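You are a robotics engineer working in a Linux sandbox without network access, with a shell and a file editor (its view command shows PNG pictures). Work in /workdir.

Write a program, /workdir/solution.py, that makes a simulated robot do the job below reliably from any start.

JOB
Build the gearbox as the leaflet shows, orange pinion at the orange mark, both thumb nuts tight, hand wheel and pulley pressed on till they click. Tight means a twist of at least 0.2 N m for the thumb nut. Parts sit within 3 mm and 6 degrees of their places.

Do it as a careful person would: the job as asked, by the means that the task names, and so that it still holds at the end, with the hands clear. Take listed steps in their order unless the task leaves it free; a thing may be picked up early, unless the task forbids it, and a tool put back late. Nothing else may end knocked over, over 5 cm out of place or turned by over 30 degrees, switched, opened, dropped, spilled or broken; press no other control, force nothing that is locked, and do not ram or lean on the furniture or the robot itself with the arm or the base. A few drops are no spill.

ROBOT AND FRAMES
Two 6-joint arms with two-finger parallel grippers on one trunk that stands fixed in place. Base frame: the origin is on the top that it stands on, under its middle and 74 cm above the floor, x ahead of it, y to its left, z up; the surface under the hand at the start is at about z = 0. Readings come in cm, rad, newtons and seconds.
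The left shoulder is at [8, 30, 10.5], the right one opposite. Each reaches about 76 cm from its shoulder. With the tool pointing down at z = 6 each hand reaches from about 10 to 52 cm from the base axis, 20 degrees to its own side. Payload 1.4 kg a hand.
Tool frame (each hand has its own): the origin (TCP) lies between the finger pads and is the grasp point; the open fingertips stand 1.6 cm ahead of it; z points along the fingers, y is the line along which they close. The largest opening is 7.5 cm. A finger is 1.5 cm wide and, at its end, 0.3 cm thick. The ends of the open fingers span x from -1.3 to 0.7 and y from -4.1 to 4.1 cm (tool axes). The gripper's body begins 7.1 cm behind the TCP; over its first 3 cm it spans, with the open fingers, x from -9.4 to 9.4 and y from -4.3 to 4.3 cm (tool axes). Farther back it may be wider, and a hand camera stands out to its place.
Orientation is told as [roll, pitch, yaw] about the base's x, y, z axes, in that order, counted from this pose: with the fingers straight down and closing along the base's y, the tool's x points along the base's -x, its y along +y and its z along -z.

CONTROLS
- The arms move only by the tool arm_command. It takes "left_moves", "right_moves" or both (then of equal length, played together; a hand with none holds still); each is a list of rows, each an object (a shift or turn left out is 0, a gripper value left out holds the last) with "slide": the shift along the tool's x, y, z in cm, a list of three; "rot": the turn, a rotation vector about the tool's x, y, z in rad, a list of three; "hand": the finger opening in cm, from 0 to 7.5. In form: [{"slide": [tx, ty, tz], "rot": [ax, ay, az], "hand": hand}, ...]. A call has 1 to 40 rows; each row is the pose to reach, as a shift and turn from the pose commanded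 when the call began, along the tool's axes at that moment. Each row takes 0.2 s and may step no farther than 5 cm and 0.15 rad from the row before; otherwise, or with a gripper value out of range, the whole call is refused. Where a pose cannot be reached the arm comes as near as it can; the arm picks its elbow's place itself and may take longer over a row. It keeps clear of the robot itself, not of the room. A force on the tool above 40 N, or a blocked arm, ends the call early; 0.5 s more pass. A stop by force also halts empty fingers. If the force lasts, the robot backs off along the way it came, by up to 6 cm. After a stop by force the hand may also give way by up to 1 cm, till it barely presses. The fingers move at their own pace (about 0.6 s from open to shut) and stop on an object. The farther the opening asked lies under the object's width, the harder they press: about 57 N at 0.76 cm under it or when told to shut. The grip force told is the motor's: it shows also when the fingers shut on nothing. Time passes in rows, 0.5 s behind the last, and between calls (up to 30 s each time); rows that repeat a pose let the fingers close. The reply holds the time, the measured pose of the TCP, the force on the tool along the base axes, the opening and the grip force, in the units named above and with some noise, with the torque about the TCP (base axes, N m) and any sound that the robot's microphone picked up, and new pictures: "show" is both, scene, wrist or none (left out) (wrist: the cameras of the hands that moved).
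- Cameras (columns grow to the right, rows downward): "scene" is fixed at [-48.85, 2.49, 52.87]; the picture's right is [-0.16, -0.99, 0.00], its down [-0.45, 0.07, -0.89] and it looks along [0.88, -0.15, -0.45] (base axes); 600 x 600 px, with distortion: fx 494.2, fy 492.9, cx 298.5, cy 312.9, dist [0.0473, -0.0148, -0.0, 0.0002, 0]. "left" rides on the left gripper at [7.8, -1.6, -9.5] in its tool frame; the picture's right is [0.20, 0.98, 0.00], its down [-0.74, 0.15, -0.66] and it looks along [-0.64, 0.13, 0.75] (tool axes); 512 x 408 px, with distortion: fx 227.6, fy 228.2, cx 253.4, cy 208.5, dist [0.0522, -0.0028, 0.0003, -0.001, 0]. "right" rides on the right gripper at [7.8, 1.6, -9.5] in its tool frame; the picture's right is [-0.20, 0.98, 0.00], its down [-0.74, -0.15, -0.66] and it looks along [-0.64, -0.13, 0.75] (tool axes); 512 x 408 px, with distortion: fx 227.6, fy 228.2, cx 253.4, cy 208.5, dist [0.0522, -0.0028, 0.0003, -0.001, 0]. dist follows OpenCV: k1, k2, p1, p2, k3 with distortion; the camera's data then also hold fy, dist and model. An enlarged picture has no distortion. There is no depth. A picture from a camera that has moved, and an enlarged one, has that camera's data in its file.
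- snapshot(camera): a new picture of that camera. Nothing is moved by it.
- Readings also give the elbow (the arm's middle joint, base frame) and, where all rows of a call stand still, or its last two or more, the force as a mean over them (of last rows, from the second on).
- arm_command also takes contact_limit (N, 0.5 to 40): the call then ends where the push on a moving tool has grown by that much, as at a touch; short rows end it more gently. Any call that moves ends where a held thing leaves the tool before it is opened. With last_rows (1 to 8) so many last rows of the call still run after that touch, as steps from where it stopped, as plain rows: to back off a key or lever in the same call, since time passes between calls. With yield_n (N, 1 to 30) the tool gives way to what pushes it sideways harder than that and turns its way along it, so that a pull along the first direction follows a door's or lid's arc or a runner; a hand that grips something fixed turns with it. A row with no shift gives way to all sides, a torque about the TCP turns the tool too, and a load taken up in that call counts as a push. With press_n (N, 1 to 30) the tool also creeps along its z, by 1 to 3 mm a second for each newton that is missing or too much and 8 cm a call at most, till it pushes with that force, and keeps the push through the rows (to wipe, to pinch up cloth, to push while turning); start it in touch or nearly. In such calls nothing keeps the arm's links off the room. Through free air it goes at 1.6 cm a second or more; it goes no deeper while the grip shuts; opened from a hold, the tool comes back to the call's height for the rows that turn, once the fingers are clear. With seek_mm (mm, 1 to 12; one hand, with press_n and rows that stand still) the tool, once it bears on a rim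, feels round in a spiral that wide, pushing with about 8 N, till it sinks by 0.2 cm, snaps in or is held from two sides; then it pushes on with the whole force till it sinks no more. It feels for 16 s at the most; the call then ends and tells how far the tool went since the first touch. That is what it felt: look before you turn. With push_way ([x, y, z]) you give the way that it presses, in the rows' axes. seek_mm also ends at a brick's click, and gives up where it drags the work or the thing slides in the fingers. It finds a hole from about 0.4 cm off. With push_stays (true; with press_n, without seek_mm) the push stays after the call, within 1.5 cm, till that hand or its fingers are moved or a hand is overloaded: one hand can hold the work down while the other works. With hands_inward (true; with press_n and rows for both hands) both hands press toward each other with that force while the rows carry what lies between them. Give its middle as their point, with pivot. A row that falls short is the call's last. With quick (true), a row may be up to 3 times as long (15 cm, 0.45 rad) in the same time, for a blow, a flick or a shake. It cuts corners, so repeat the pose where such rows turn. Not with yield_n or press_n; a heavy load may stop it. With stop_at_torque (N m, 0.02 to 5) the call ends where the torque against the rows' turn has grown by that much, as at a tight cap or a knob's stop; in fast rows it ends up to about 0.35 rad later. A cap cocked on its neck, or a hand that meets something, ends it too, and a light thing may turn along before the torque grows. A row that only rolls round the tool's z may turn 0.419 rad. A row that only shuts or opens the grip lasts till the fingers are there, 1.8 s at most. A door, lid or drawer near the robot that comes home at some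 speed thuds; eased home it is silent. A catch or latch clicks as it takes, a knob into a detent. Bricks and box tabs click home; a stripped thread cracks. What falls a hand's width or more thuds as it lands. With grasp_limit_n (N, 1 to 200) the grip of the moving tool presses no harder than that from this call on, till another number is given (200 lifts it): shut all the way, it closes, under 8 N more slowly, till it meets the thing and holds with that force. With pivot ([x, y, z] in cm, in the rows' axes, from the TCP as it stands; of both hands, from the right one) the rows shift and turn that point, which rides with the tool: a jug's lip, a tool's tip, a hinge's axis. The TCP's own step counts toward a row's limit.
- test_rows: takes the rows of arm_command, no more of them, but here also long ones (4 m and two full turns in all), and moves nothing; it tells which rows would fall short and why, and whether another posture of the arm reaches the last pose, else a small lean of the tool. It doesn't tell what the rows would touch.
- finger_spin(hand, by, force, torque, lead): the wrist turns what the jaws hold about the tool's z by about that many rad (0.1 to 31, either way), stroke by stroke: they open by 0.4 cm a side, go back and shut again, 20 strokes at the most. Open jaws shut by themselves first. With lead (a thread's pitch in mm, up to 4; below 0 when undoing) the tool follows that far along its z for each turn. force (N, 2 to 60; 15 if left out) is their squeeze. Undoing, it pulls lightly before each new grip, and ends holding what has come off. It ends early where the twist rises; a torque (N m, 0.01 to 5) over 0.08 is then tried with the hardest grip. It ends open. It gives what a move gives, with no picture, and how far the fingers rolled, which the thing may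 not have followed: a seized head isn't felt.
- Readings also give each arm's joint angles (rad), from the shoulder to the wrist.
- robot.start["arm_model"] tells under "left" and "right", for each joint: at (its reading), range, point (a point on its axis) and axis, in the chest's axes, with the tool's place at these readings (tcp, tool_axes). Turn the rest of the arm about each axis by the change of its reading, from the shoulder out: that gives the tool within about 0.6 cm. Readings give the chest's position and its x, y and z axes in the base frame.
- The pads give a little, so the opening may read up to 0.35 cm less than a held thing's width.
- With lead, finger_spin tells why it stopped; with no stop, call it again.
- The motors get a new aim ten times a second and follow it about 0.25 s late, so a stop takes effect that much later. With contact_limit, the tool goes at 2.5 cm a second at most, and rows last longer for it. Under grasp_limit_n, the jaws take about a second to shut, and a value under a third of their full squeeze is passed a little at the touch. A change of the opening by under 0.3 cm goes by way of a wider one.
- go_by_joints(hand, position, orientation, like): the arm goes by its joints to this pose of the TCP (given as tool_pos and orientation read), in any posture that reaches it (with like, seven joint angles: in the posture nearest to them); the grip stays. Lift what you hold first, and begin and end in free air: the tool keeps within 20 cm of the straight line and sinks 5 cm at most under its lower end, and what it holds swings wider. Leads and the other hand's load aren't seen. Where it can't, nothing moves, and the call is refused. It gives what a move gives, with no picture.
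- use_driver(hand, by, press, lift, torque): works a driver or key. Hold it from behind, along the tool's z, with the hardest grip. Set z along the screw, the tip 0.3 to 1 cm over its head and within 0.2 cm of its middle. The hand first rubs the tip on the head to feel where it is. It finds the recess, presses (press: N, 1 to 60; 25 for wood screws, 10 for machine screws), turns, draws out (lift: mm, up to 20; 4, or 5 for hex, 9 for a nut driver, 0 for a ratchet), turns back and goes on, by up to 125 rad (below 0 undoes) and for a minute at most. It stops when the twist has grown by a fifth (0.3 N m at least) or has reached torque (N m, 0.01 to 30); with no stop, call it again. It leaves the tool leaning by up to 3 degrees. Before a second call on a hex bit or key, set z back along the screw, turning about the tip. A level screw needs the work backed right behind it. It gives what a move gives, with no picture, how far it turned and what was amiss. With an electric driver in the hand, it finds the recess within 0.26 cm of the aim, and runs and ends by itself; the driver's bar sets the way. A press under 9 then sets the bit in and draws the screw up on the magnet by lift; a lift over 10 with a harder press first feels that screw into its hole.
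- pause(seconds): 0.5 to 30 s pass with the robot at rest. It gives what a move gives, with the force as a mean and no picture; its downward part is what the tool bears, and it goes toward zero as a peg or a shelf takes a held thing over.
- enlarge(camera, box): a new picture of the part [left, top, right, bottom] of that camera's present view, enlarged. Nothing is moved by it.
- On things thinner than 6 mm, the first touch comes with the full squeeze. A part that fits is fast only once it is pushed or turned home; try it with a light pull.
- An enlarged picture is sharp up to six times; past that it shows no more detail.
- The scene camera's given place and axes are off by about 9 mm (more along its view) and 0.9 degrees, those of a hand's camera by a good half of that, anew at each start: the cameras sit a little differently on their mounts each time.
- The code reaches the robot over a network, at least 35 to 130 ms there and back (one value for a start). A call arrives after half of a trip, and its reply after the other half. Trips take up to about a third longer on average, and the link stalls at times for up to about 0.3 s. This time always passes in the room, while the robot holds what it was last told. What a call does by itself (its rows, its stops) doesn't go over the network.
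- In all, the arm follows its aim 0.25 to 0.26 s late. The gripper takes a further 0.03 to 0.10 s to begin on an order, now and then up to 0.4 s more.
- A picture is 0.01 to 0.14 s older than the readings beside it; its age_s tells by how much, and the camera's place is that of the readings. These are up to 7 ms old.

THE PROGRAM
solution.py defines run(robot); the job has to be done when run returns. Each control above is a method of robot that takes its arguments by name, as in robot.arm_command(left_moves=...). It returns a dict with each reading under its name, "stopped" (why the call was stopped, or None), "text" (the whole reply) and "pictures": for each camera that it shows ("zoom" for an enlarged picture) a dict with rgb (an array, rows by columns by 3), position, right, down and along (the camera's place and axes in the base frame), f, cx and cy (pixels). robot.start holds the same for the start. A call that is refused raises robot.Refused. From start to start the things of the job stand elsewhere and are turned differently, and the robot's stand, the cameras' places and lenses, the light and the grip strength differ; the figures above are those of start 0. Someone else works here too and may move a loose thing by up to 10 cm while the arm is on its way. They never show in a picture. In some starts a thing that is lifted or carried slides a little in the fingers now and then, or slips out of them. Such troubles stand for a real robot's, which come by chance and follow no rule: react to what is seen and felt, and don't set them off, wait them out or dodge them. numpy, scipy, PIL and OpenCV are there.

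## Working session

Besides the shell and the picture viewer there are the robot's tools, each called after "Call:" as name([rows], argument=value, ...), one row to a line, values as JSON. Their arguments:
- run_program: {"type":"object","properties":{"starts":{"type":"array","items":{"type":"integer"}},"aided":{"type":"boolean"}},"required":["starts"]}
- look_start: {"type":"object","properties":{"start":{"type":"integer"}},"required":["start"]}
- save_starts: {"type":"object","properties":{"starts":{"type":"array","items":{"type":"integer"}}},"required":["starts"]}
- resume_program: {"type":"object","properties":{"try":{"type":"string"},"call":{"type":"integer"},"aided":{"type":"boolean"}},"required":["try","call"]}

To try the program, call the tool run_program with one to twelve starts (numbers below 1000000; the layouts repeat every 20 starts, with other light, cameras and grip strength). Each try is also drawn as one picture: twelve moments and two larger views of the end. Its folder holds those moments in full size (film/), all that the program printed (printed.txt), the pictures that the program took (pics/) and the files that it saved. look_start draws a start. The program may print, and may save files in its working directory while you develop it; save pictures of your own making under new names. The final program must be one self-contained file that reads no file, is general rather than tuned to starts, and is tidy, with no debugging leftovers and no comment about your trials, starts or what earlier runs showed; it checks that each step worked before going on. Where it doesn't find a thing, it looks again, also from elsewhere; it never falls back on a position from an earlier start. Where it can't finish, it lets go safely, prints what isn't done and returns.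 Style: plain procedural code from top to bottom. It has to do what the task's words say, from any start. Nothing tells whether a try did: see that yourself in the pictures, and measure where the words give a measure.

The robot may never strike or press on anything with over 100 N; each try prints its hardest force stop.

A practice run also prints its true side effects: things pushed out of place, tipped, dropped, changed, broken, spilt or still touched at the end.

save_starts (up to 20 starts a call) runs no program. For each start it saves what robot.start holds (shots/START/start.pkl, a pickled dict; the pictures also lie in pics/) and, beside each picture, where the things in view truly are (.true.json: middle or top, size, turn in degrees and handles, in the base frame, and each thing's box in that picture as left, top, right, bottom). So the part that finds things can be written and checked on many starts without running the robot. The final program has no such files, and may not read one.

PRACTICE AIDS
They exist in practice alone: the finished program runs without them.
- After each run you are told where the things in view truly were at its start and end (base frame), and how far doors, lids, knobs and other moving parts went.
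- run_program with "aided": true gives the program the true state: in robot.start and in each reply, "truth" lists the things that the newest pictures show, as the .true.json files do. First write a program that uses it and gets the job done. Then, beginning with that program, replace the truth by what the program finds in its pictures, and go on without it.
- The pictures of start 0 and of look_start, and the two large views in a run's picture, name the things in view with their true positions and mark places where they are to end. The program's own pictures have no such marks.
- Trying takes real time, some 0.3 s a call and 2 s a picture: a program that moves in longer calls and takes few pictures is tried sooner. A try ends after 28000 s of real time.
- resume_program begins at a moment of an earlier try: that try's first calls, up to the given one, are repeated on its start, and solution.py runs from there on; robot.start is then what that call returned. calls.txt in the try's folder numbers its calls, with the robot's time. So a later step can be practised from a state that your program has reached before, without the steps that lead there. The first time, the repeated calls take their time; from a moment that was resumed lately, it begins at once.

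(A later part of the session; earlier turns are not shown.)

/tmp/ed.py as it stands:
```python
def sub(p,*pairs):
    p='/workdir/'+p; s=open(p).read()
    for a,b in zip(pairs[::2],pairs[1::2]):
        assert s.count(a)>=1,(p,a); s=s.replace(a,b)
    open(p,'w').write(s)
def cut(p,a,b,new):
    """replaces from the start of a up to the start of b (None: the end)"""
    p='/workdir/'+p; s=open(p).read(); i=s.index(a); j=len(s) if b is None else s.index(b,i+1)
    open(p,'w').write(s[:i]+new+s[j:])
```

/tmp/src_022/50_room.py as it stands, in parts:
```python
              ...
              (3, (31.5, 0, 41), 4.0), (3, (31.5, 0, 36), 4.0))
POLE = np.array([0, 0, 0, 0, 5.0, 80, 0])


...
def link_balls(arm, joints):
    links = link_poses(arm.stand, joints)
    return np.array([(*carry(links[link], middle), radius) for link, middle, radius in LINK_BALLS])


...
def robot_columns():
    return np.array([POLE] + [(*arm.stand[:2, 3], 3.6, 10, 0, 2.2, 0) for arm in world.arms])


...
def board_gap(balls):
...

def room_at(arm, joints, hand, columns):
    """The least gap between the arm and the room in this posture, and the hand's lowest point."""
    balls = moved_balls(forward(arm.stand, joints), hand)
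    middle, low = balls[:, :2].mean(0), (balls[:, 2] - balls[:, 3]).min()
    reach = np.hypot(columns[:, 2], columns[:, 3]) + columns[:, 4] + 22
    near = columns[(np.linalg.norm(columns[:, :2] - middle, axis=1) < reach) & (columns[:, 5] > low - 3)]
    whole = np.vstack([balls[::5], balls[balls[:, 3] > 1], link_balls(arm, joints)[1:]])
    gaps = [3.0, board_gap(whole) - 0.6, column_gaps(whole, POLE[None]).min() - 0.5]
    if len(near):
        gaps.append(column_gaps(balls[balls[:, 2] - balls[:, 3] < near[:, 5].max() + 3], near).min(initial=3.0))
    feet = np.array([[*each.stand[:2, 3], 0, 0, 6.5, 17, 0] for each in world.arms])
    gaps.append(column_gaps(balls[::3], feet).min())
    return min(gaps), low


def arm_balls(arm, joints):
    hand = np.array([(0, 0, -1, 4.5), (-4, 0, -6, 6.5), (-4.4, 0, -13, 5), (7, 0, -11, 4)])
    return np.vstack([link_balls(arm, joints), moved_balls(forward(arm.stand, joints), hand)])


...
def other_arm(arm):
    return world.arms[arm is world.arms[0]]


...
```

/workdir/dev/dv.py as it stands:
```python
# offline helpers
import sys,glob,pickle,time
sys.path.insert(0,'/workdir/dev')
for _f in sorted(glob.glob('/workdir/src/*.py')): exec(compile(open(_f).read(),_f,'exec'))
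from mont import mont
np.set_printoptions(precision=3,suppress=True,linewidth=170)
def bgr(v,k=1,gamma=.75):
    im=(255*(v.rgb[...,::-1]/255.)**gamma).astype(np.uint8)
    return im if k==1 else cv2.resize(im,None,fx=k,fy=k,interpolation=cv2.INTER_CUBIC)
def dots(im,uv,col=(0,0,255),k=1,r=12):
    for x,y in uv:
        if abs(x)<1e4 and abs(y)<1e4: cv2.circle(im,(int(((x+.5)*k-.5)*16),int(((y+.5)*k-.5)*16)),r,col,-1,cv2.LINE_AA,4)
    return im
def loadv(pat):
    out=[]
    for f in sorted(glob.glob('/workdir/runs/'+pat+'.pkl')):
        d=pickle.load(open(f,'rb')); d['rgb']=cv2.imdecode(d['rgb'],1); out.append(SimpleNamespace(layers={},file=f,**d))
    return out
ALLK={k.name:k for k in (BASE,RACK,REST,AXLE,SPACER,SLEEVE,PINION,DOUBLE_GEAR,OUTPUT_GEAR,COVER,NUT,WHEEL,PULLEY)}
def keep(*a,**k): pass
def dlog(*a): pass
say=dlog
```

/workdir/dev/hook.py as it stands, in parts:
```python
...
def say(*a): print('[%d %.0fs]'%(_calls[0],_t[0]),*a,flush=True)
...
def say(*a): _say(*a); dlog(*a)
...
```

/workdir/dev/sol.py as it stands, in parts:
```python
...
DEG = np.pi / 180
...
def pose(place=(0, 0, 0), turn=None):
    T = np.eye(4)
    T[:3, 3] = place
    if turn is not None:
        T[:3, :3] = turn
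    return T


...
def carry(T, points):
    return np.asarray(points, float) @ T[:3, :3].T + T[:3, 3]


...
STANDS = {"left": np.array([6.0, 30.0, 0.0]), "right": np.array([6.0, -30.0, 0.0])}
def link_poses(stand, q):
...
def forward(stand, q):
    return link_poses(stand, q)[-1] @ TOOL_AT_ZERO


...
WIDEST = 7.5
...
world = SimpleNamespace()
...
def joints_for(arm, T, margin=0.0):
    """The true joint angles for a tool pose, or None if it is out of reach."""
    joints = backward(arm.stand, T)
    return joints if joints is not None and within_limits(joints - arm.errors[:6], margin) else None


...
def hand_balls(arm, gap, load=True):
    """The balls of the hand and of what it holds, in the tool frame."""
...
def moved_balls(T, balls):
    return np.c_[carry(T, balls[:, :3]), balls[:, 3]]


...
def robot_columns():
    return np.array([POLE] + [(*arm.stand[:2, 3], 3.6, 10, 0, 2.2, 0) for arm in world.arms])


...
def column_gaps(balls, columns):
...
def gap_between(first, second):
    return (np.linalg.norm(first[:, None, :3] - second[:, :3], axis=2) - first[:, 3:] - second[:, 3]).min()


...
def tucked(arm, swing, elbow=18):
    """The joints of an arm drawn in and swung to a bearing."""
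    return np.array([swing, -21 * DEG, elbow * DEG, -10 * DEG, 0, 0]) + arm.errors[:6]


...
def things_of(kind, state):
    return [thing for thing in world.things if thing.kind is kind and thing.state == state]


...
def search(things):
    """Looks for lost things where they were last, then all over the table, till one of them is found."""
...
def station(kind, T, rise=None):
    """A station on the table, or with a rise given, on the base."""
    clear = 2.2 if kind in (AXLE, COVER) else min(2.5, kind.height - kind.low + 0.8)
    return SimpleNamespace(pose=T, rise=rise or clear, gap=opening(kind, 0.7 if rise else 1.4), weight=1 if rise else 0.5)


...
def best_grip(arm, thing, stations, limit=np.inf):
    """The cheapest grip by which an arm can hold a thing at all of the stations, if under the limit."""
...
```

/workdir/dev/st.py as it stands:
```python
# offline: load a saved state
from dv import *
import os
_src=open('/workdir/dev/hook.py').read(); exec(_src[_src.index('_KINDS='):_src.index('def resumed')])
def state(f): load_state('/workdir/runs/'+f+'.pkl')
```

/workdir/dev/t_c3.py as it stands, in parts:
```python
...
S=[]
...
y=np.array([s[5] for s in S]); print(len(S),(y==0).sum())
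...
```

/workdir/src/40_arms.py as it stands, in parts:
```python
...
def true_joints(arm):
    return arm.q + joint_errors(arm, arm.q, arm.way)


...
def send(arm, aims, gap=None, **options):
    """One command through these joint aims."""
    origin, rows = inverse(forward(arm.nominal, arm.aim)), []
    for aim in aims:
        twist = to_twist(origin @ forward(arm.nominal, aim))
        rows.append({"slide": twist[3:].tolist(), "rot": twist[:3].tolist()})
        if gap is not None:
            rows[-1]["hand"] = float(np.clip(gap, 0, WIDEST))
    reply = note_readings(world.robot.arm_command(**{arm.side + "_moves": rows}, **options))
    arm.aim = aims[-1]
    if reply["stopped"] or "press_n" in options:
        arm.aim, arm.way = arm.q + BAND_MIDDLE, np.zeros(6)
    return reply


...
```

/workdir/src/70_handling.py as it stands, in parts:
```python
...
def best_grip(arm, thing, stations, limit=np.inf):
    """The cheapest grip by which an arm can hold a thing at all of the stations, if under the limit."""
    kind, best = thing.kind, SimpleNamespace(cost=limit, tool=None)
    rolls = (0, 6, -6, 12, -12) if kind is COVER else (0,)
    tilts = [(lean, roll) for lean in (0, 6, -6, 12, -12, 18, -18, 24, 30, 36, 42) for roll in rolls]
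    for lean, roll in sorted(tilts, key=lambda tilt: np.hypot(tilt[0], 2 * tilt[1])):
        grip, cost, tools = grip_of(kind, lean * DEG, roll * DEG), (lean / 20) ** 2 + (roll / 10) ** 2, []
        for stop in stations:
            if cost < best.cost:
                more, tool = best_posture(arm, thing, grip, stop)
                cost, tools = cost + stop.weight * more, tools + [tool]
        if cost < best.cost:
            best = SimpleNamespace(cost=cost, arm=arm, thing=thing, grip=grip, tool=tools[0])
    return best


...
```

```bash
cd /workdir && cp -r src /tmp/src_026 && cat > dev/t_c5.py <<'E'
exec(open('t_c3.py').read().split('# body points')[0])
keepm=(y<4.5)
class A: pass
POLE=np.array([(0,0,0,0,r,top,0) for r,top in ((5.0,3.5),(4.0,9),(1.8,80))])
G=[]
for side,T,q,qo,gap,yy in S:
    arm=A(); arm.mount=pose((7.8,1.6 if side=='right' else -1.6,-9.5)); arm.held=None; arm.stand=pose(STANDS[side])
    hb=moved_balls(T,hand_balls(arm,gap))
    L=link_poses(arm.stand,q)
    up=np.array([(*carry(L[1],(2,0,z)),4.0) for z in np.arange(10.5,38,2.5)])
    o='left' if side=='right' else 'right'
    own=np.array([[*STANDS[side][:2],0,0,4.0,12,0]]); oth=np.array([[*STANDS[o][:2],0,0,8.0,9,0]])
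    Lo=link_poses(pose(STANDS[o]),qo); upo=np.array([(*carry(Lo[1],(2,0,z)),4.0) for z in np.arange(10.5,38,2.5)])
    G.append([column_gaps(hb[:-1],POLE).min(),column_gaps(hb[:-1],own).min(),column_gaps(hb[:-1],oth).min(),gap_between(hb[:-1],up),gap_between(hb[:-1],upo),
      min(column_gaps(hb[-1:],POLE).min(),column_gaps(hb[-1:],own).min(),gap_between(hb[-1:],up))])
G=np.array(G); g=G[:,:5].min(1); w=G[:,:5].argmin(1)
for k,nm in enumerate('pole own other upper oupper'.split()):
    print(nm,end=': ')
    for lo,hi in zip((-9,-2,-1,-.5,0,.5,1,2),(-2,-1,-.5,0,.5,1,2,99)):
        m=(g>=lo)&(g<hi)&keepm&(w==k); print('[%g] %d/%d'%(lo,(y[m]==0).sum(),m.sum()),end=' ')
    print()
for i in np.flatnonzero((g>0.3)&(y>0)&keepm): print(S[i][0],S[i][1][:3,3],S[i][2]/DEG,y[i],G[i])
E
cd dev && python3 t_c5.py 2>&1 | tail -40
```

```text
right [ 11.008 -17.41    7.   ] [ 86.112 -28.846  48.505 -19.669  -0.03  -70.662] 1.9 [ 6.587  3.574 30.608  1.97  33.222  8.661]
right [ 18.362 -28.217   4.   ] [-12.158 -31.296  56.616 -20.439 -29.257 -99.912] 1.3 [22.271  2.238 44.968  0.486 47.255  6.924]
right [ 4.528 16.016  4.   ] [ 92.211  42.754 -25.753 -27.913  -7.036 -32.428] 3.8 [ 6.879 34.845  0.71  20.041  1.703  6.103]
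right [ 5.573 10.734  1.5  ] [ 93.921  41.816 -17.438 -24.355   0.015 -32.363] 0.5 [ 2.646 31.557  0.477 18.793  6.392  4.491]
right [-0.606 16.952  7.   ] [ 90.087  46.338 -36.155 -10.881  -7.574  95.28 ] 3.0 [ 7.483 36.194  1.793 18.851  2.971 16.463]
right [ 4.044 17.141  4.   ] [ 89.993  35.052 -11.517 -44.15  -15.357 -35.146] 2.7 [ 7.038 34.408  0.73  22.401  1.358  6.099]
right [  9.279 -38.929   7.   ] [-71.792 -43.336  53.145 -20.702   3.745  18.746] 3.3 [29.361  2.517 53.653  0.347 53.358 -0.364]
right [ 11.139 -17.617   4.   ] [ 93.221 -28.738  56.565 -21.695  34.391 100.771] 4.1 [ 9.761  2.835 33.344  1.291 35.415  8.637]
right [ 6.142 17.597  4.   ] [ 79.759  38.468 -13.159 -38.534 -43.091 -71.017] 3.2 [ 8.616 36.372  0.77  21.743  2.16  13.835]
right [ 16.567 -40.204   1.5  ] [-77.007 -31.822  66.033 -35.03  -12.935  93.655] 4.2 [31.405  1.798 57.01   1.003 59.991 12.397]
right [11.78  21.796  1.827] [ 75.377  56.007 -40.672 -18.562 -11.564 105.704] 1.8 [14.225 39.205  0.501 19.97   2.95  21.562]
right [11.894 21.391  1.812] [ 78.93   39.89  -11.399 -57.203 -22.716 -35.184] 1.5 [12.579 37.882  0.327 23.634  2.498 12.392]
right [11.78  21.229  1.745] [ 79.555  32.175   6.195 -79.459 -17.365 -18.894] 1.3 [11.303 35.471  0.596 24.757  3.582  8.556]
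right [11.947 21.298  1.745] [ 77.031  35.697  -0.711 -70.232 -28.26  -33.824] 0.9 [12.172 37.115  0.979 24.35   3.894 12.234]
right [12.091 21.409  1.745] [ 75.193  41.59  -12.133 -55.361 -36.9   -51.032] 0.5 [12.969 39.379  0.84  23.431  3.505 15.981]
right [5.78  4.404 1.827] [ 80.362  32.094   1.008 -25.38   -9.213  49.739] 0.9 [ 1.201 25.57   8.383 19.026 13.797 -1.126]
right [5.747 4.447 1.827] [ 82.532  35.715  -4.753 -21.394  -7.277  36.922] 1.2 [  1.202  26.673   6.525  17.618  11.913 -67.888]
right [5.704 4.48  1.827] [ 85.028  38.52   -9.332 -18.287  -5.046  24.546] 1.1 [  0.818  27.261   5.759  16.381  10.307 -67.888]
left [12.095 23.607  1.854] [-78.881  -5.794  55.025 -27.441 -10.315  24.129] 1.7 [ 9.516  1.993 32.019  1.1   35.537 -0.911]
left [12.2   23.593  1.854] [-70.167  -2.83   52.476 -26.921  -7.932  18.236] 2.4 [ 9.325  2.879 31.961  1.835 35.406 -1.863]
left [12.305 23.607  1.854] [-61.58   -0.729  50.557 -26.413  -5.417  12.297] 2.7 [10.096  3.106 32.807  2.002 36.194 -2.503]
left [12.403 23.648  1.854] [-53.067   0.541  49.353 -26.05   -2.814   6.338] 2.6 [12.04   3.451 34.001  2.108 37.759 -2.593]
left [12.488 23.712  1.854] [-44.591   0.996  48.912 -25.909  -0.166   0.374] 2.1 [14.616  3.828 35.187  2.147 39.361 -2.083]
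left [12.552 23.797  1.854] [-36.117   0.642  49.255 -26.019   2.484  -5.592] 0.7 [16.245  3.501 37.208  2.116 41.255 -1.173]
left [12.2   23.792  1.827] [-66.067 -17.365  57.624 -29.264  -4.838  23.467] 3.2 [10.141  1.914 34.769  0.512 38.496 -1.799]
left [11.312 21.612  1.854] [-98.219  -8.88   57.333 -28.827 -14.096  34.331] 2.6 [ 7.46   1.18  31.972  0.495 36.233  1.4  ]
left [11.397 21.548  1.854] [-89.984  -4.51   53.796 -28.204 -11.74   27.824] 1.8 [ 7.111  2.593 30.896  1.586 34.434  0.3  ]
left [11.495 21.507  1.854] [-81.863  -1.146  50.804 -27.393  -9.197  21.324] 1.2 [ 7.437  4.063 29.909  2.881 33.413 -0.689]
left [11.6   21.493  1.854] [-73.812   1.289  48.489 -26.627  -6.511  14.853] 1.7 [ 7.193  4.25  29.826  3.065 33.253 -1.4  ]
left [11.705 21.507  1.854] [-65.805   2.84   46.948 -26.063  -3.727   8.412] 1.5 [ 8.106  4.562 30.657  3.191 34.023 -1.636]
left [11.803 21.548  1.854] [-57.82    3.531  46.246 -25.792  -0.887   1.992] 1.4 [10.203  4.944 31.832  3.249 35.59  -1.307]
left [11.496 21.72   1.827] [-83.854 -18.366  58.193 -30.087  -7.044  35.545] 1.7 [ 9.261  1.481 32.286  0.54  36.4    0.951]
left [11.546 21.699  1.827] [-77.379 -15.086  56.072 -30.32   -5.532  27.105] 1.5 [ 8.689  2.794 32.66   1.65  36.477 -0.72 ]
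left [11.6   21.692  1.827] [-70.787 -12.714  54.416 -30.352  -3.923  18.823] 3.0 [ 8.039  3.025 32.613  1.429 36.353 -2.26 ]
left [11.654 21.699  1.827] [-64.125 -11.206  53.308 -30.312  -2.248  10.643] 3.8 [ 8.708  2.986 32.347  1.277 36.56  -3.274]
left [11.704 21.72   1.827] [-57.425 -10.535  52.802 -30.278  -0.535   2.519] 4.1 [10.497  2.968 32.402  1.206 36.475 -3.1  ]
left [11.747 21.753  1.827] [-50.717 -10.692  52.92  -30.287   1.187  -5.593] 2.8 [12.898  2.972 33.397  1.223 37.333 -1.887]
left [11.6  21.9   1.73] [-70.139 -29.145  60.913 -31.768   0.     34.861] 1.5 [10.304  1.51  34.173  0.337 37.955 -0.168]
left [5.808 4.3   1.827] [-73.589   6.808  35.745 -39.117  11.504 -73.243] 0.6 [ 0.498 15.704 20.303 14.054 24.504 -1.301]
left [5.801 4.354 1.827] [-72.842   1.696  41.276 -42.514  11.991 -87.794] 0.7 [  0.817  14.728  20.753  13.273  24.873 -67.888]
```

```bash
cd /workdir/dev && sed -i 's/g=G\[:,:5\].min(1); w=G\[:,:5\].argmin(1)/g=G.min(1); w=G.argmin(1)/; s/pole own other upper oupper/pole own other upper oupper cam/; s/(g>0.3)&(y>0)/(g>0.7)\&(y>0)/' t_c5.py && python3 t_c5.py 2>&1 | tail -40
```

```text
other: [-9] 2/99 [-2] 0/2 [-1] 0/7 [-0.5] 2/9 [0] 9/21 [0.5] 5/16 [1] 7/14 [2] 11/14 
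upper: [-9] 0/7 [-2] 1/18 [-1] 1/21 [-0.5] 2/18 [0] 7/14 [0.5] 0/4 [1] 12/17 [2] 9/13 
oupper: [-9] 0/0 [-2] 0/0 [-1] 0/0 [-0.5] 0/0 [0] 0/0 [0.5] 1/1 [1] 3/5 [2] 2/2 
cam: [-9] 0/11 [-2] 2/21 [-1] 2/5 [-0.5] 9/16 [0] 3/4 [0.5] 8/9 [1] 11/12 [2] 12/14 
right [12.019 17.797  4.   ] [ 84.449  34.855 -10.621 -48.802  10.117  21.018] 1.3 [ 7.693 34.227  1.154 22.864  2.111  2.99 ]
right [ 13.606 -42.821   1.5  ] [-55.973 -28.916  60.266 -40.163  15.889  60.474] 1.0 [33.753  4.573 57.211  3.581 59.526  7.14 ]
right [ 18.524 -30.821   1.5  ] [ 28.556 -33.035  65.078 -28.654  37.712  95.529] 0.7 [19.451  1.455 42.137  0.802 45.393  7.816]
right [7.882 9.126 7.   ] [ 90.264  35.499 -19.725 -16.678  -0.527 -30.224] 0.7 [ 3.819 30.36   3.936 16.877  6.192  6.86 ]
right [12.078 19.336  7.   ] [ 81.728  38.655 -23.873 -38.837  -8.451 -18.223] 0.4 [12.749 35.959  1.806 21.769  1.124  9.441]
right [ 3.031 13.599  1.5  ] [ 96.46   42.273 -19.092 -27.201  -5.204 -52.231] 2.4 [ 3.863 34.049  1.576 20.628  6.106  6.813]
right [ 9.231 15.94   7.   ] [ 83.595  49.811 -44.859  -9.12    4.916  49.617] 0.9 [10.105 36.529  2.403 17.506  3.803  8.003]
right [ 1.376 16.009  4.   ] [ 90.003  20.737  17.479 -77.258 -22.467 -25.231] 1.1 [ 3.545 30.727  3.317 24.078  4.457  2.085]
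right [ 9.173 16.462  7.   ] [ 85.441  45.726 -37.995 -11.335 -16.243 -77.309] 0.3 [ 9.518 36.252  2.047 18.946  1.93  17.416]
right [ 11.925 -40.761   1.5  ] [-58.314 -29.84   60.497 -26.241  16.352 105.339] 3.8 [31.649  2.024 56.692  0.719 59.098 11.422]
right [ 3.741 16.026  7.   ] [ 85.866  42.1   -29.632 -13.039  -4.217  97.722] 2.0 [ 7.265 34.667  2.771 19.01   4.7   15.393]
right [ 18.308 -31.682   1.5  ] [-11.304 -35.481  62.932 -34.409 -16.18  -66.35 ] 0.6 [24.141  2.022 45.746  1.423 49.388  3.945]
right [ 6.444 16.006  4.   ] [ 91.072  34.732 -11.616 -41.22   12.964  34.459] 2.2 [ 5.095 33.612  1.489 22.093  2.063  1.859]
right [ 6.883 15.565  7.   ] [ 88.935  37.408 -23.311 -29.837   1.826   6.452] 2.5 [ 6.752 33.178  3.688 19.167  2.433  2.203]
right [ 14.941 -21.928   1.5  ] [ 44.427 -34.778  62.549 -31.674  16.057  76.145] 2.5 [14.448  1.711 38.078  1.146 40.915  7.802]
right [  8.968 -43.303   7.   ] [-51.947 -21.735  46.871 -19.805   7.832 -55.6  ] 2.4 [34.507  3.857 59.413  2.244 61.01   7.007]
right [ 11.153 -40.659   7.   ] [-72.304 -15.123  42.521 -18.57   -2.167  13.683] 2.3 [35.52   6.373 59.678  3.891 58.876  1.436]
right [13.005 20.332  1.5  ] [ 77.324  33.645   2.373 -71.952 -21.331 -26.651] 1.1 [11.913 35.688  1.372 24.413  4.596 10.665]
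right [14.232 18.543  1.5  ] [ 81.952  28.399  11.151 -79.194   6.817   8.153] 0.4 [ 7.731 32.879  0.741 24.644  3.985  3.429]
right [  8.89  -15.831   1.5  ] [ 65.949 -23.467  57.988 -35.751   3.452  70.375] 3.3 [ 8.411  4.396 31.854  3.288 35.959  7.781]
right [12.257 18.28   7.   ] [ 87.034  41.743 -29.464 -26.507  25.551  59.55 ] 1.3 [10.599 37.828  1.755 20.746  3.313  8.963]
right [ 6.982 16.247  7.   ] [ 96.575  44.331 -32.918 -12.056  36.198  88.911] 4.4 [ 6.863 35.864  1.908 18.921  3.574 11.257]
right [ 6.015 15.653  4.   ] [ 91.777  39.357 -19.98  -28.109  18.151  63.755] 2.4 [ 6.94  35.147  0.982 20.749  3.501  7.061]
right [  1.034 -16.22    7.   ] [103.779  -6.891  36.493 -19.282  -2.193  11.868] 1.2 [ 2.458  9.197 27.766  5.988 26.939  2.849]
right [ 15.312 -20.838   1.5  ] [ 21.017 -33.205  63.784 -30.727  -2.841  92.993] 1.6 [17.199  1.697 38.686  0.81  41.204 11.541]
right [  9.818 -43.996   4.   ] [-44.781 -10.561  49.585 -27.356  13.931 -49.378] 1.2 [34.783  4.989 59.989  3.189 62.673  6.119]
right [ 2.542 12.541  1.5  ] [ 86.994  40.487 -14.138 -25.221  -4.873  76.956] 0.6 [ 3.369 32.704  2.601 20.263  7.531  8.42 ]
right [ 11.008 -17.41    7.   ] [ 86.112 -28.846  48.505 -19.669  -0.03  -70.662] 1.9 [ 6.587  3.574 30.608  1.97  33.222  8.661]
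right [ 4.528 16.016  4.   ] [ 92.211  42.754 -25.753 -27.913  -7.036 -32.428] 3.8 [ 6.879 34.845  0.71  20.041  1.703  6.103]
right [-0.606 16.952  7.   ] [ 90.087  46.338 -36.155 -10.881  -7.574  95.28 ] 3.0 [ 7.483 36.194  1.793 18.851  2.971 16.463]
right [ 4.044 17.141  4.   ] [ 89.993  35.052 -11.517 -44.15  -15.357 -35.146] 2.7 [ 7.038 34.408  0.73  22.401  1.358  6.099]
right [ 11.139 -17.617   4.   ] [ 93.221 -28.738  56.565 -21.695  34.391 100.771] 4.1 [ 9.761  2.835 33.344  1.291 35.415  8.637]
right [ 6.142 17.597  4.   ] [ 79.759  38.468 -13.159 -38.534 -43.091 -71.017] 3.2 [ 8.616 36.372  0.77  21.743  2.16  13.835]
right [ 16.567 -40.204   1.5  ] [-77.007 -31.822  66.033 -35.03  -12.935  93.655] 4.2 [31.405  1.798 57.01   1.003 59.991 12.397]
right [11.947 21.298  1.745] [ 77.031  35.697  -0.711 -70.232 -28.26  -33.824] 0.9 [12.172 37.115  0.979 24.35   3.894 12.234]
right [12.091 21.409  1.745] [ 75.193  41.59  -12.133 -55.361 -36.9   -51.032] 0.5 [12.969 39.379  0.84  23.431  3.505 15.981]
```

```bash
cd /workdir && cat > /tmp/e1.py <<'E'
exec(open('/workdir/dev/ed.py').read())
sub('src/50_room.py',"POLE = np.array([0, 0, 0, 0, 5.0, 80, 0])\n",
"""UPPER_ARM_BALLS = np.array([(2, 0, z, 4.2) for z in np.arange(10.5, 38, 2.5)])
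POLE = np.array([(0, 0, 0, 0, radius, top, 0) for radius, top in ((5.0, 3.5), (4.0, 9), (1.8, 80))])
""")
sub('src/50_room.py',"return np.array([POLE] + [(*arm.stand[:2, 3], 3.6, 10, 0, 2.2, 0) for arm in world.arms])",
"return np.vstack([POLE, [(*arm.stand[:2, 3], 3.6, 10, 0, 2.2, 0) for arm in world.arms]])")
cut('src/50_room.py','def room_at(','def arm_balls(','''def body_gap(arm, joints, balls):
    """The least gap between a hand and the robot's pole, its arms' feet and the hand's own upper arm."""
    feet = [(*each.stand[:2, 3], 0, 0, 4.0 if each is arm else 8.5, 12, 0) for each in world.arms]
    upper_arm = moved_balls(link_poses(arm.stand, joints[:2])[1], UPPER_ARM_BALLS)
    return min(column_gaps(balls, np.vstack([POLE, feet])).min(), gap_between(balls, upper_arm))


def room_at(arm, joints, hand, columns):
    """The least gap between the arm and the room in this posture, and the hand's lowest point."""
    balls = moved_balls(forward(arm.stand, joints), hand)
    middle, low = balls[:, :2].mean(0), (balls[:, 2] - balls[:, 3]).min()
    reach = np.hypot(columns[:, 2], columns[:, 3]) + columns[:, 4] + 22
    near = columns[(np.linalg.norm(columns[:, :2] - middle, axis=1) < reach) & (columns[:, 5] > low - 3)]
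    coarse, links = np.vstack([balls[::5], balls[balls[:, 3] > 1]]), link_balls(arm, joints)[1:]
    gaps = [3.0, board_gap(np.vstack([coarse, links])) - 0.6, column_gaps(links, POLE).min() - 1, 0.5 * body_gap(arm, joints, coarse)]
    if len(near):
        gaps.append(column_gaps(balls[balls[:, 2] - balls[:, 3] < near[:, 5].max() + 3], near).min(initial=3.0))
    return min(gaps), low


''')
sub('src/70_handling.py',"(0, 6, -6, 12, -12, 18, -18, 24, 30, 36, 42)","(0, 6, -6, 12, -12, 18, -18, 24, -24, 30, 36, 42)")
E
python3 /tmp/e1.py && cat dev/ed.py && grep -n "POLE" src/*.py && python3 dev/build.py dev/hook.py && cat dev/dv.py | head -30; for s in 64 65 70; do ls runs/022_start$s/*.pkl | tr '\n' ' '; tail -12 runs/022_start$s/printed.txt; done; grep -h '!!' runs/022_start*/dlog.txt | sed 's/.*!!//' | cut -c1-200 | sed 's/[0-9.]\+/N/g' | sort | uniq -c | sort -rn | head -20
```

```text
def sub(p,*pairs):
    p='/workdir/'+p; s=open(p).read()
    for a,b in zip(pairs[::2],pairs[1::2]):
        assert s.count(a)>=1,(p,a); s=s.replace(a,b)
    open(p,'w').write(s)
def cut(p,a,b,new):
    """replaces from the start of a up to the start of b (None: the end)"""
    p='/workdir/'+p; s=open(p).read(); i=s.index(a); j=len(s) if b is None else s.index(b,i+1)
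    open(p,'w').write(s[:i]+new+s[j:])
src/50_room.py:24:POLE = np.array([(0, 0, 0, 0, radius, top, 0) for radius, top in ((5.0, 3.5), (4.0, 9), (1.8, 80))])
src/50_room.py:53:    return np.vstack([POLE, [(*arm.stand[:2, 3], 3.6, 10, 0, 2.2, 0) for arm in world.arms]])
src/50_room.py:88:    return min(column_gaps(balls, np.vstack([POLE, feet])).min(), gap_between(balls, upper_arm))
src/50_room.py:98:    gaps = [3.0, board_gap(np.vstack([coarse, links])) - 0.6, column_gaps(links, POLE).min() - 1, 0.5 * body_gap(arm, joints, coarse)]
2127 lines
# offline helpers
import sys,glob,pickle,time
sys.path.insert(0,'/workdir/dev')
for _f in sorted(glob.glob('/workdir/src/*.py')): exec(compile(open(_f).read(),_f,'exec'))
from mont import mont
np.set_printoptions(precision=3,suppress=True,linewidth=170)
def bgr(v,k=1,gamma=.75):
    im=(255*(v.rgb[...,::-1]/255.)**gamma).astype(np.uint8)
    return im if k==1 else cv2.resize(im,None,fx=k,fy=k,interpolation=cv2.INTER_CUBIC)
def dots(im,uv,col=(0,0,255),k=1,r=12):
    for x,y in uv:
        if abs(x)<1e4 and abs(y)<1e4: cv2.circle(im,(int(((x+.5)*k-.5)*16),int(((y+.5)*k-.5)*16)),r,col,-1,cv2.LINE_AA,4)
    return im
def loadv(pat):
    out=[]
    for f in sorted(glob.glob('/workdir/runs/'+pat+'.pkl')):
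        d=pickle.load(open(f,'rb')); d['rgb']=cv2.imdecode(d['rgb'],1); out.append(SimpleNamespace(layers={},file=f,**d))
    return out
ALLK={k.name:k for k in (BASE,RACK,REST,AXLE,SPACER,SLEEVE,PINION,DOUBLE_GEAR,OUTPUT_GEAR,COVER,NUT,WHEEL,PULLEY)}
def keep(*a,**k): pass
def dlog(*a): pass
say=dlog
runs/022_start64/maps.pkl runs/022_start64/state110.pkl runs/022_start64/state135.pkl runs/022_start64/state156.pkl runs/022_start64/state180.pkl runs/022_start64/state212.pkl runs/022_start64/state234.pkl runs/022_start64/state275.pkl runs/022_start64/state300.pkl runs/022_start64/state324.pkl runs/022_start64/state61.pkl runs/022_start64/state86.pkl [186 340s] ! lower spacer on axle 4: the spacer is not where it was
[243 438s] ! pinion: the fingers missed the pinion
Stopped: no hand can bring a spacer to its place
Not done: spacer on axle 2, output gear, sleeve 1, sleeve 2, cover, thumb nut 1, thumb nut 2, pulley, hand wheel
[329 597s] cpu 56
runs/022_start65/maps.pkl runs/022_start65/state108.pkl runs/022_start65/state131.pkl runs/022_start65/state152.pkl runs/022_start65/state221.pkl runs/022_start65/state243.pkl runs/022_start65/state268.pkl runs/022_start65/state291.pkl runs/022_start65/state314.pkl runs/022_start65/state335.pkl runs/022_start65/state61.pkl runs/022_start65/state85.pkl [163 281s] slid spacer [-2.61 -0.65 -6.4 ] [-0.   11.14]
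Stopped: no hand can bring a spacer to its place
Not done: spacer on axle 2, output gear, sleeve 1, sleeve 2, cover, thumb nut 1, thumb nut 2, pulley, hand wheel
[336 564s] cpu 54
runs/022_start70/maps.pkl runs/022_start70/state106.pkl runs/022_start70/state126.pkl runs/022_start70/state149.pkl runs/022_start70/state176.pkl runs/022_start70/state206.pkl runs/022_start70/state230.pkl runs/022_start70/state255.pkl runs/022_start70/state278.pkl runs/022_start70/state303.pkl runs/022_start70/state59.pkl runs/022_start70/state84.pkl [180 314s] ! lower spacer on axle 4: the spacer is not where it was
[347 601s] ! spacer on axle 2: the spacer is not where it was
Stopped: no hand can bring a spacer to its place
Not done: spacer on axle 2, output gear, sleeve 1, sleeve 2, cover, thumb nut 1, thumb nut 2, pulley, hand wheel
[386 659s] cpu 68
    162  ['stops so far: N, the hardest at N N'] ['stopped', 'text', 'time', 'stops so far', 'pictures']
      8  ["right hand out of reach, approached as far as the arm can: row N (row N: the arm would meet the robot's body; short by N cm and N rad)"] ['stopped', 'text', 'time', 'pictures']
      8  ["left hand out of reach, approached as far as the arm can: row N (row N: the arm would meet the robot's body; short by N cm and N rad)"] ['stopped', 'text', 'time', 'pictures']
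      1  ['stops so far: N, the hardest at N N', 'stopped in row N (right hand): the force on the tool passed its limit at N N (the readings are from after the stop); the commanded pose is now the measured 
      1  ['heard: thud', 'stops so far: N, the hardest at N N'] ['stopped', 'text', 'time', 'heard', 'stops so far', 'pictures']
```

```bash
cd /workdir && grep 'out of reach' runs/022_start*/dlog.txt | sed 's/runs\/022_//; s/dlog.txt//; s/out of reach, approached as far as the arm can//; s/\[.stopped.*//' | cut -c1-170; cat > dev/t_d1.py <<'E'
from st import *
for f in ('022_start64/state324','022_start65/state335','022_start70/state303'):
    state(f); seat=[s for s in world.seats if not s.done][0]; world.failures=[]
    print(f,seat.label,[t.pose[:2,3] for t in things_of(seat.kind,'loose')])
    for arm in world.arms:
        for t in things_of(seat.kind,'loose'):
            t0=time.time(); p=best_grip(arm,t,[station(t.kind,t.pose)])
            if p.tool is not None: print(' ',arm.side,'cost %.1f'%p.cost,'lean %.0f'%(np.arcsin(-p.grip[0,2])/DEG),joints_for(arm,p.tool)/DEG,'%.1fs'%(time.time()-t0))
for arm in world.arms:
    print([round(room_at(arm,tucked(arm,s*DEG,e),hand_balls(arm,WIDEST),robot_columns())[0],1) for e in (0,18,25) for s in (-95,-65,0,65,95)])
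E
cd dev && python3 t_d1.py
```

```text
start63/:[154 281s]    !! ["right hand : row 11 (row 11: the arm would meet the robot's body; short by 1.0 cm and 0.017 rad)"] 
start63/:[157 284s]    !! ["right hand : row 1 (row 1: the arm would meet the robot's body; short by 1.1 cm and 0.052 rad)"] 
start63/:[159 284s]    !! ["right hand : row 1 (row 1: the arm would meet the robot's body; short by 1.9 cm and 0.052 rad)"] 
start63/:[160 286s]    !! ["right hand : row 2 (row 2: the arm would meet the robot's body; short by 0.5 cm and 0.0 rad)"] 
start63/:[209 380s]    !! ["left hand : row 11 (row 11: the arm would meet the robot's body; short by 0.6 cm and 0.07 rad)"] 
start63/:[370 667s]    !! ["left hand : row 20 (row 20: the arm would meet the robot's body; short by 1.2 cm and 0.0 rad)"] 
start64/:[239 435s]    !! ["right hand : row 3 (row 3: the arm would meet the robot's body; short by 1.0 cm and 0.035 rad)"] 
start64/:[241 436s]    !! ["right hand : row 1 (row 1: the arm would meet the robot's body; short by 3.0 cm and 0.035 rad)"] 
start64/:[242 437s]    !! ["right hand : row 2 (row 2: the arm would meet the robot's body; short by 0.5 cm and 0.0 rad)"] 
start66/:[37 54s]    !! ["left hand : row 7 (row 7: the arm would meet the robot's body; short by 0.7 cm and 0.052 rad)"] 
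start66/:[38 56s]    !! ["left hand : row 5 (row 5: the arm would meet the robot's body; short by 0.7 cm and 0.087 rad)"] 
start66/:[480 823s] ! thumb nut 1: a pose is out of reach
start66/:[488 838s] ! thumb nut 1: the seat is out of reach with this grip
start66/:[503 863s] ! thumb nut 1: a pose is out of reach
start66/:[511 881s] ! thumb nut 1: the seat is out of reach with this grip
start66/:[568 989s] ! thumb nut 1: a pose is out of reach
start66/:[625 1075s] ! thumb nut 1: a pose is out of reach
start66/:[627 1078s] ! thumb nut 1: a pose is out of reach
start67/:[458 803s] ! thumb nut 1: the seat is out of reach with this grip
start68/:[228 372s]    !! ["right hand : row 2 (row 2: the arm would meet the robot's body; short by 0.4 cm and 0.0 rad)"] 
start69/:[191 341s]    !! ["left hand : row 15 (row 15: the arm would meet the robot's body; short by 2.0 cm and 0.0 rad)"] 
start69/:[217 389s]    !! ["left hand : row 15 (row 15: the arm would meet the robot's body; short by 1.1 cm and 0.0 rad)"] 
start69/:[220 395s]    !! ["left hand : row 4 (row 4: the arm would meet the robot's body; short by 0.9 cm and 0.087 rad)"] 
start69/:[390 680s]    !! ["left hand : row 18 (row 18: the arm would meet the robot's body; short by 0.6 cm and 0.087 rad)"] 
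start69/:[453 786s] ! thumb nut 1: the seat is out of reach with this grip
022_start64/state324 spacer on axle 2 []
022_start65/state335 spacer on axle 2 [array([12.441, 24.025])]
  left cost 1.8 lean -18 [-21.072 -12.121  56.178 -26.482   6.453 -20.102] 0.5s
022_start70/state303 spacer on axle 2 []
[np.float64(1.7), 3.0, 3.0, np.float64(0.8), 3.0, np.float64(1.8), np.float64(1.8), np.float64(1.8), np.float64(0.9), np.float64(1.8), np.float64(1.1), np.float64(1.1), np.float64(1.1), np.float64(1.0), np.float64(1.1)]
[3.0, 3.0, 3.0, 3.0, np.float64(0.9), np.float64(2.0), np.float64(2.0), np.float64(2.0), np.float64(2.0), np.float64(1.5), np.float64(1.3), np.float64(1.3), np.float64(1.3), np.float64(1.3), np.float64(1.3)]
```

```bash
cd /workdir && cat > /tmp/e1.py <<'E'
exec(open('/workdir/dev/ed.py').read())
sub('src/50_room.py',"""    gaps = [3.0, board_gap(np.vstack([coarse, links])) - 0.6, column_gaps(links, POLE).min() - 1, 0.5 * body_gap(arm, joints, coarse)]
""","""    gaps = [board_gap(np.vstack([coarse, links])) - 0.6, column_gaps(links, POLE).min() - 1,
            np.interp(body_gap(arm, joints, coarse), (-9, 0, 2, 3), (-9, 0, 1, 3))]
""")
sub('src/40_arms.py',"    arm.aim = aims[-1]\n    if reply","    note_short(arm, aims, reply)  #D\n    arm.aim = aims[-1]\n    if reply")
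E
python3 /tmp/e1.py && cat >> dev/hook.py <<'E'
def note_short(arm,aims,reply):
    import re
    m=re.search(r'as far as the arm can: row (\d+)',reply['text'])
    if m:
        a=aims[min(int(m.group(1)),len(aims))-1]; o=other_arm(arm); j=a+arm.errors[:6]
        say('short',arm.side,'row',m.group(1),'of',len(aims),'aim',a/DEG,'other',o.q/DEG,'tool',forward(arm.nominal,a)[:3,3],'gap %.1f'%arm.gap,'body %.1f'%body_gap(arm,j,moved_balls(forward(arm.stand,j),hand_balls(arm,arm.gap))),'apart %.1f'%gap_between(arm_balls(arm,j),arm_balls(o,true_joints(o))))
E
python3 dev/build.py dev/hook.py; cat src/30_vision.py; grep -n "not where\|not home\|slid" runs/022_start*/printed.txt | cut -c1-150
```

```text
2135 lines


# --------------------------------------------------------------------------------------- vision
# Tints are the logarithms of red over green, blue over green and brightness, taken against the
# table's. Each colour has the range of tints it takes in light and shade.

TABLE_RGB = np.array([100.0, 108.0, 88.0])
COLOURS = {
    "table": ((-0.06, -0.1, -0.9), (0.05, 0.06, 0.4)),
    "plate": ((0.07, -0.03, -0.4), (0.17, 0.2, 0.9)),
    "orange": ((0.5, -1.3, -1.0), (1.3, -0.1, 0.7)),
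    "brass": ((0.22, -1.4, -1.0), (0.52, -0.35, 0.8)),
    "green": ((-1.2, -0.9, -1.5), (-0.3, -0.1, 0.4)),
    "blue": ((-0.9, 0.5, -1.5), (-0.15, 1.1, 0.4)),
    "paper": ((0.04, 0.0, 0.05), (0.18, 0.22, 1.0)),
    "white": ((0.07, 0.02, -0.7), (0.2, 0.22, 1.0)),
    "black": ((-0.05, 0.03, -3.0), (0.2, 0.35, -0.8)),
    "finger": ((0.0, 0.06, -3.0), (0.2, 0.35, -0.2)),
    "grey": ((-0.02, 0.13, -0.9), (0.12, 0.32, 0.1)),
    "teal": ((-0.4, 0.08, -0.7), (-0.08, 0.35, 0.3)),
    "wood": ((0.3, -0.45, -0.7), (0.6, -0.1, 0.4)),
}
TINT_SLACK = np.array([0.04, 0.06, 0.15], np.float32)
# The mixes of red, green and blue that rise at the edge of a coloured thing, but not at a shadow's.
EDGE_MIXES = {"orange": (1.3, -1.0, -0.3), "brass": (0.7, 0.4, -1.25), "green": (-1.4, 1.9, -0.7),
              "blue": (-1.0, -0.2, 1.35), "teal": (-2.6, 0.8, 2.0), "grey": (0.3, -2.6, 2.85)}


def shades(view):
    if "shades" not in view.layers:
        view.layers["shades"] = cv2.GaussianBlur(np.float32(view.rgb * (TABLE_RGB / view.arm.table)), (0, 0), 0.7)
    return view.layers["shades"]


def tints(view):
    if "tints" not in view.layers:
        logs = cv2.log(shades(view) + 8) - np.float32(np.log(TABLE_RGB + 8))
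        view.layers["tints"] = cv2.transform(logs, np.array([[1, -1, 0], [0, -1, 1], [0.35, 0.45, 0.2]]))
    return view.layers["tints"]


def likeness(view, colour):
    """How much each pixel looks like the colour, from 0 to 1."""
    if colour not in view.layers:
        low, high = np.float32(COLOURS[colour])
        beyond = (tints(view) - np.clip(tints(view), low, high)) / TINT_SLACK
        view.layers[colour] = 1 / (1 + cv2.transform(beyond * beyond, np.ones((1, 3))))
    return view.layers[colour]


def sample(image, pixels):
    grid = pixels.reshape(len(pixels), -1, 2).astype(np.float32)
    values = cv2.remap(image, grid, None, cv2.INTER_LINEAR, borderMode=cv2.BORDER_REPLICATE)
    return values.reshape(pixels.shape[:-1] + image.shape[2:])


def project(view, points):
    local = carry(inverse(view.camera), points)
    return view.f * local[..., :2] / np.maximum(local[..., 2:], 0.5) + view.centre


def rays(view, pixels):
    flat = (np.asarray(pixels, float) - view.centre) / view.f
    return np.concatenate([flat, np.ones_like(flat[..., :1])], -1) @ view.camera[:3, :3].T


def on_level(view, pixels, z):
    """Where the lines of sight through the pixels meet the level z."""
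    ways, eye = rays(view, pixels), view.camera[:3, 3]
    return eye + ways * (z - eye[2]) / np.minimum(ways[..., 2:], -0.02)


def in_picture(view, pixels, margin=3):
    return np.all((pixels > margin) & (pixels < np.array(view.rgb.shape[1::-1]) - margin), -1)


def hit_depths(view, pixels, shape, T, swell=0.0):
    """For each line of sight and each piece, the depth at which they meet."""
    normals = shape.faces[:, :3] @ T[:3, :3].T
    room = np.float32(swell - shape.faces[:, 3] - normals @ (view.camera[:3, 3] - T[:3, 3]))
    slopes = np.float32(rays(view, pixels)) @ np.float32(normals.T) + np.float32(1e-9)
    depths = room / slopes
    entry = np.maximum.reduceat(np.where(slopes < 0, depths, -np.inf), shape.first_face, axis=1)
    leave = np.minimum.reduceat(np.where(slopes > 0, depths, np.inf), shape.first_face, axis=1)
    return np.where((entry < leave) & (entry > 0), entry, np.inf)


def outline(view, shape, T, others=()):
    """The visible points of a shape's outline, with their pixels, outward normals and colours."""
    sight = carry(inverse(T), view.camera[:3, 3]) - shape.edges[:, :3]
    facing = np.stack([(sight * shape.edges[:, k:k + 3]).sum(1) for k in (6, 9)])
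    chosen = np.flatnonzero(facing[0] * facing[1] < 0)
    edges, colours = shape.edges[chosen], shape.colours[shape.owner[chosen]]
    points = carry(T, edges[:, :3])
    pixels = project(view, points)
    middles = np.array([p.corners.mean(0) for p in shape.pieces])[shape.owner[chosen]]
    normals = (project(view, carry(T, edges[:, :3] + 0.01 * edges[:, 3:6])) - pixels)[:, ::-1] * (1, -1)
    normals /= np.linalg.norm(normals, axis=1, keepdims=True) + 1e-9
    normals *= np.sign(((pixels - project(view, carry(T, middles))) * normals).sum(1))[:, None]
    depths = carry(inverse(view.camera), points)[:, 2:]
    seen = in_picture(view, pixels) & (depths[:, 0] > 3)
    for other, place in [(shape, T), *others]:
        hits = hit_depths(view, pixels + 1.5 * normals, other, place, 0.0 if other is shape else 0.02)
        alike = (colours[:, None] == other.colours) & (hits < np.inf)
        seen &= ~((hits < depths - 0.25) | alike).any(1)
    for other, place in () if "finger" in shape.colours else hand_shapes(view.tool, view.gap):
        seen &= ~(hit_depths(view, pixels, other, place, 0.06) < depths - 0.1).any(1)
    return SimpleNamespace(points=edges[seen, :3], pixels=pixels[seen], normals=normals[seen], colours=colours[seen])


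def edge_evidence(view, line, offsets):
    """The contrast across the outline, and how well the colours suit it, at offsets from it."""
    spots, step = line.pixels[:, None] + offsets, line.normals[:, None]
    change = sample(shades(view), spots - step) - sample(shades(view), spots + step)
    contrast = np.sqrt((change * change).sum(-1) + 4 * (change[..., 0] - change[..., 1]) ** 2)
    suits = np.full(contrast.shape, 0.5, np.float32)
    for colour in set(line.colours) & set(COLOURS):
        rows, layer = line.colours == colour, likeness(view, colour)
        inner, outer = (sample(layer, spots[rows] + side * view.blur * step[rows]) for side in (-1, 1))
        suits[rows] = inner * (1 - (0.5 if colour == "white" else 0.8) * outer)
        if colour in EDGE_MIXES:
            contrast[rows] = np.maximum(change[rows] @ np.float32(EDGE_MIXES[colour]), 0)
    return contrast, suits


def thinned(line, most):
    rows = np.linspace(0, len(line.points) - 1, min(most, len(line.points))).astype(int)
    return SimpleNamespace(**{name: values[rows] for name, values in vars(line).items()})


def best_shift(view, line, reach, steps=12):
    """The shift in pixels that lays the outline best on the picture, and how well."""
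    axis = np.linspace(-reach, reach, 2 * steps + 1)
    shifts = np.stack(np.meshgrid(axis, axis), -1).reshape(-1, 2)
    contrast, suits = edge_evidence(view, thinned(line, 120), shifts)
    scores = (suits * contrast / (contrast + 15)).mean(0) * (1 - 0.1 * (shifts ** 2).sum(1) / reach ** 2)
    return shifts[scores.argmax()], float(scores.max())


def edge_peaks(view, line, reach):
    """Along each normal, the places of the edges and their strength."""
    steps = np.arange(-np.ceil(reach), np.ceil(reach) + 0.1, 1.0)
    contrast, suits = edge_evidence(view, line, steps[:, None] * line.normals[:, None])
    before, here, after = contrast[:, :-2], contrast[:, 1:-1], contrast[:, 2:]
    places = steps[1:-1] + np.clip(0.5 * (before - after) / np.minimum(before - 2 * here + after, -1e-6), -0.5, 0.5)
    return places, (here > before) * (here >= after) * suits[:, 1:-1] * here ** 2 / (here ** 2 + 12 ** 2)


def fit(view, shape, guess, slack, search=0.0, others=(), start=None):
    """The pose at which a shape's outline meets the picture's edges.

    slack says how far the pose may be from the guess: three turns and three shifts, in the shape's
    own axes. search is how far in cm the outline is looked for. The result has the pose, the share
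    of the visible outline that was found, the share that is visible, and the information gained.
    """
    T, firmness = guess if start is None else start, np.diag(1 / np.square(slack))
    result = SimpleNamespace(pose=T, found=0.0, points=0, information=np.zeros((6, 6)), line=None)
    middle = shape.corners.mean(0)
    scale = view.f / max(3.0, carry(inverse(view.camera) @ T, middle)[2])
    line = outline(view, shape, T, others)
    if len(line.points) < 12:
        return result
    shift, _ = best_shift(view, line, max(search * scale, 2.0), int(np.clip(search * scale / 1.5, 3, 24)))
    for reach in (max(4.0, 0.2 * scale), max(3.5, 0.1 * scale), 3.5):
        line.pixels = line.pixels + shift
        places, strength = edge_peaks(view, line, reach)
        for width in np.array([0.5, 0.35, 0.25, 0.2]) * reach:
            local = carry(inverse(view.camera) @ T, line.points)
            pixels = view.f * local[:, :2] / local[:, 2:] + view.centre
            misses = places - ((pixels + shift - line.pixels) * line.normals).sum(1)[:, None]
            weights = strength * np.exp(-0.5 * (misses / width) ** 2)
            support = weights.sum(1)
            miss = (weights * misses).sum(1) / (support + 1e-9) + line.normals @ shift
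            across = np.c_[line.normals, -(local[:, :2] * line.normals).sum(1) / local[:, 2]] * view.f / local[:, 2:]
            across = across @ view.camera[:3, :3].T @ T[:3, :3]
            slopes = np.c_[np.cross(line.points, across), across]
            trust = support / (support + 0.2) * min(1.0, 40 / len(miss)) / (0.6 * width) ** 2
            swelling = trust @ slopes / (trust.sum() + (0.25 + 0.004 * scale) ** -2)
            weighted = (slopes - swelling) * trust[:, None]
            information, drift = weighted.T @ slopes, to_twist(inverse(guess) @ T)
            T = T @ from_twist(np.linalg.solve(information + firmness, weighted.T @ miss - firmness @ drift))
            shift = np.zeros(2)
        result = SimpleNamespace(pose=T, found=float((support > 0.15).mean()), points=len(miss), information=information, line=line)
        line = outline(view, shape, T, others)
        if len(line.points) < 12:
            break
    return result
runs/022_start63/printed.txt:2:[168 302s] ! spacer on axle 3: the spacer is not where it was
runs/022_start63/printed.txt:3:[203 366s] ! lower spacer on axle 4: the spacer is not where it was
runs/022_start63/printed.txt:5:[363 652s] ! spacer on axle 2: the spacer is not where it was
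runs/022_start63/printed.txt:6:[544 958s] ! thumb nut 1: the base is not where it was
runs/022_start63/printed.txt:7:[591 1026s] ! thumb nut 1: the base is not where it was
runs/022_start64/printed.txt:1:[186 340s] ! lower spacer on axle 4: the spacer is not where it was
runs/022_start65/printed.txt:1:[163 281s] slid spacer [-2.61 -0.65 -6.4 ] [-0.   11.14]
runs/022_start66/printed.txt:1:[377 632s] slid sleeve [-0.32  0.15  1.79] [0.26 2.06]
runs/022_start66/printed.txt:2:[435 736s] ! cover: the cover is not home
runs/022_start66/printed.txt:7:[535 927s] ! thumb nut 1: the thumb nut is not where it was
runs/022_start66/printed.txt:9:[570 993s] ! thumb nut 1: the base is not where it was
runs/022_start67/printed.txt:1:[114 210s] slid axle [-3.75  0.18  2.53] [ 0.22 -1.44]
runs/022_start68/printed.txt:1:[64 113s] ! axle 1: the axle is not where it was
runs/022_start68/printed.txt:3:[468 781s] ! thumb nut 1: the base is not where it was
runs/022_start68/printed.txt:4:[474 797s] ! thumb nut 1: the base is not where it was
runs/022_start69/printed.txt:1:[64 115s] ! axle 1: the axle is not where it was
runs/022_start69/printed.txt:2:[165 290s] ! spacer on axle 3: the spacer is not where it was
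runs/022_start69/printed.txt:9:[517 891s] ! thumb nut 1: the base is not where it was
runs/022_start70/printed.txt:1:[180 314s] ! lower spacer on axle 4: the spacer is not where it was
runs/022_start70/printed.txt:2:[347 601s] ! spacer on axle 2: the spacer is not where it was
```

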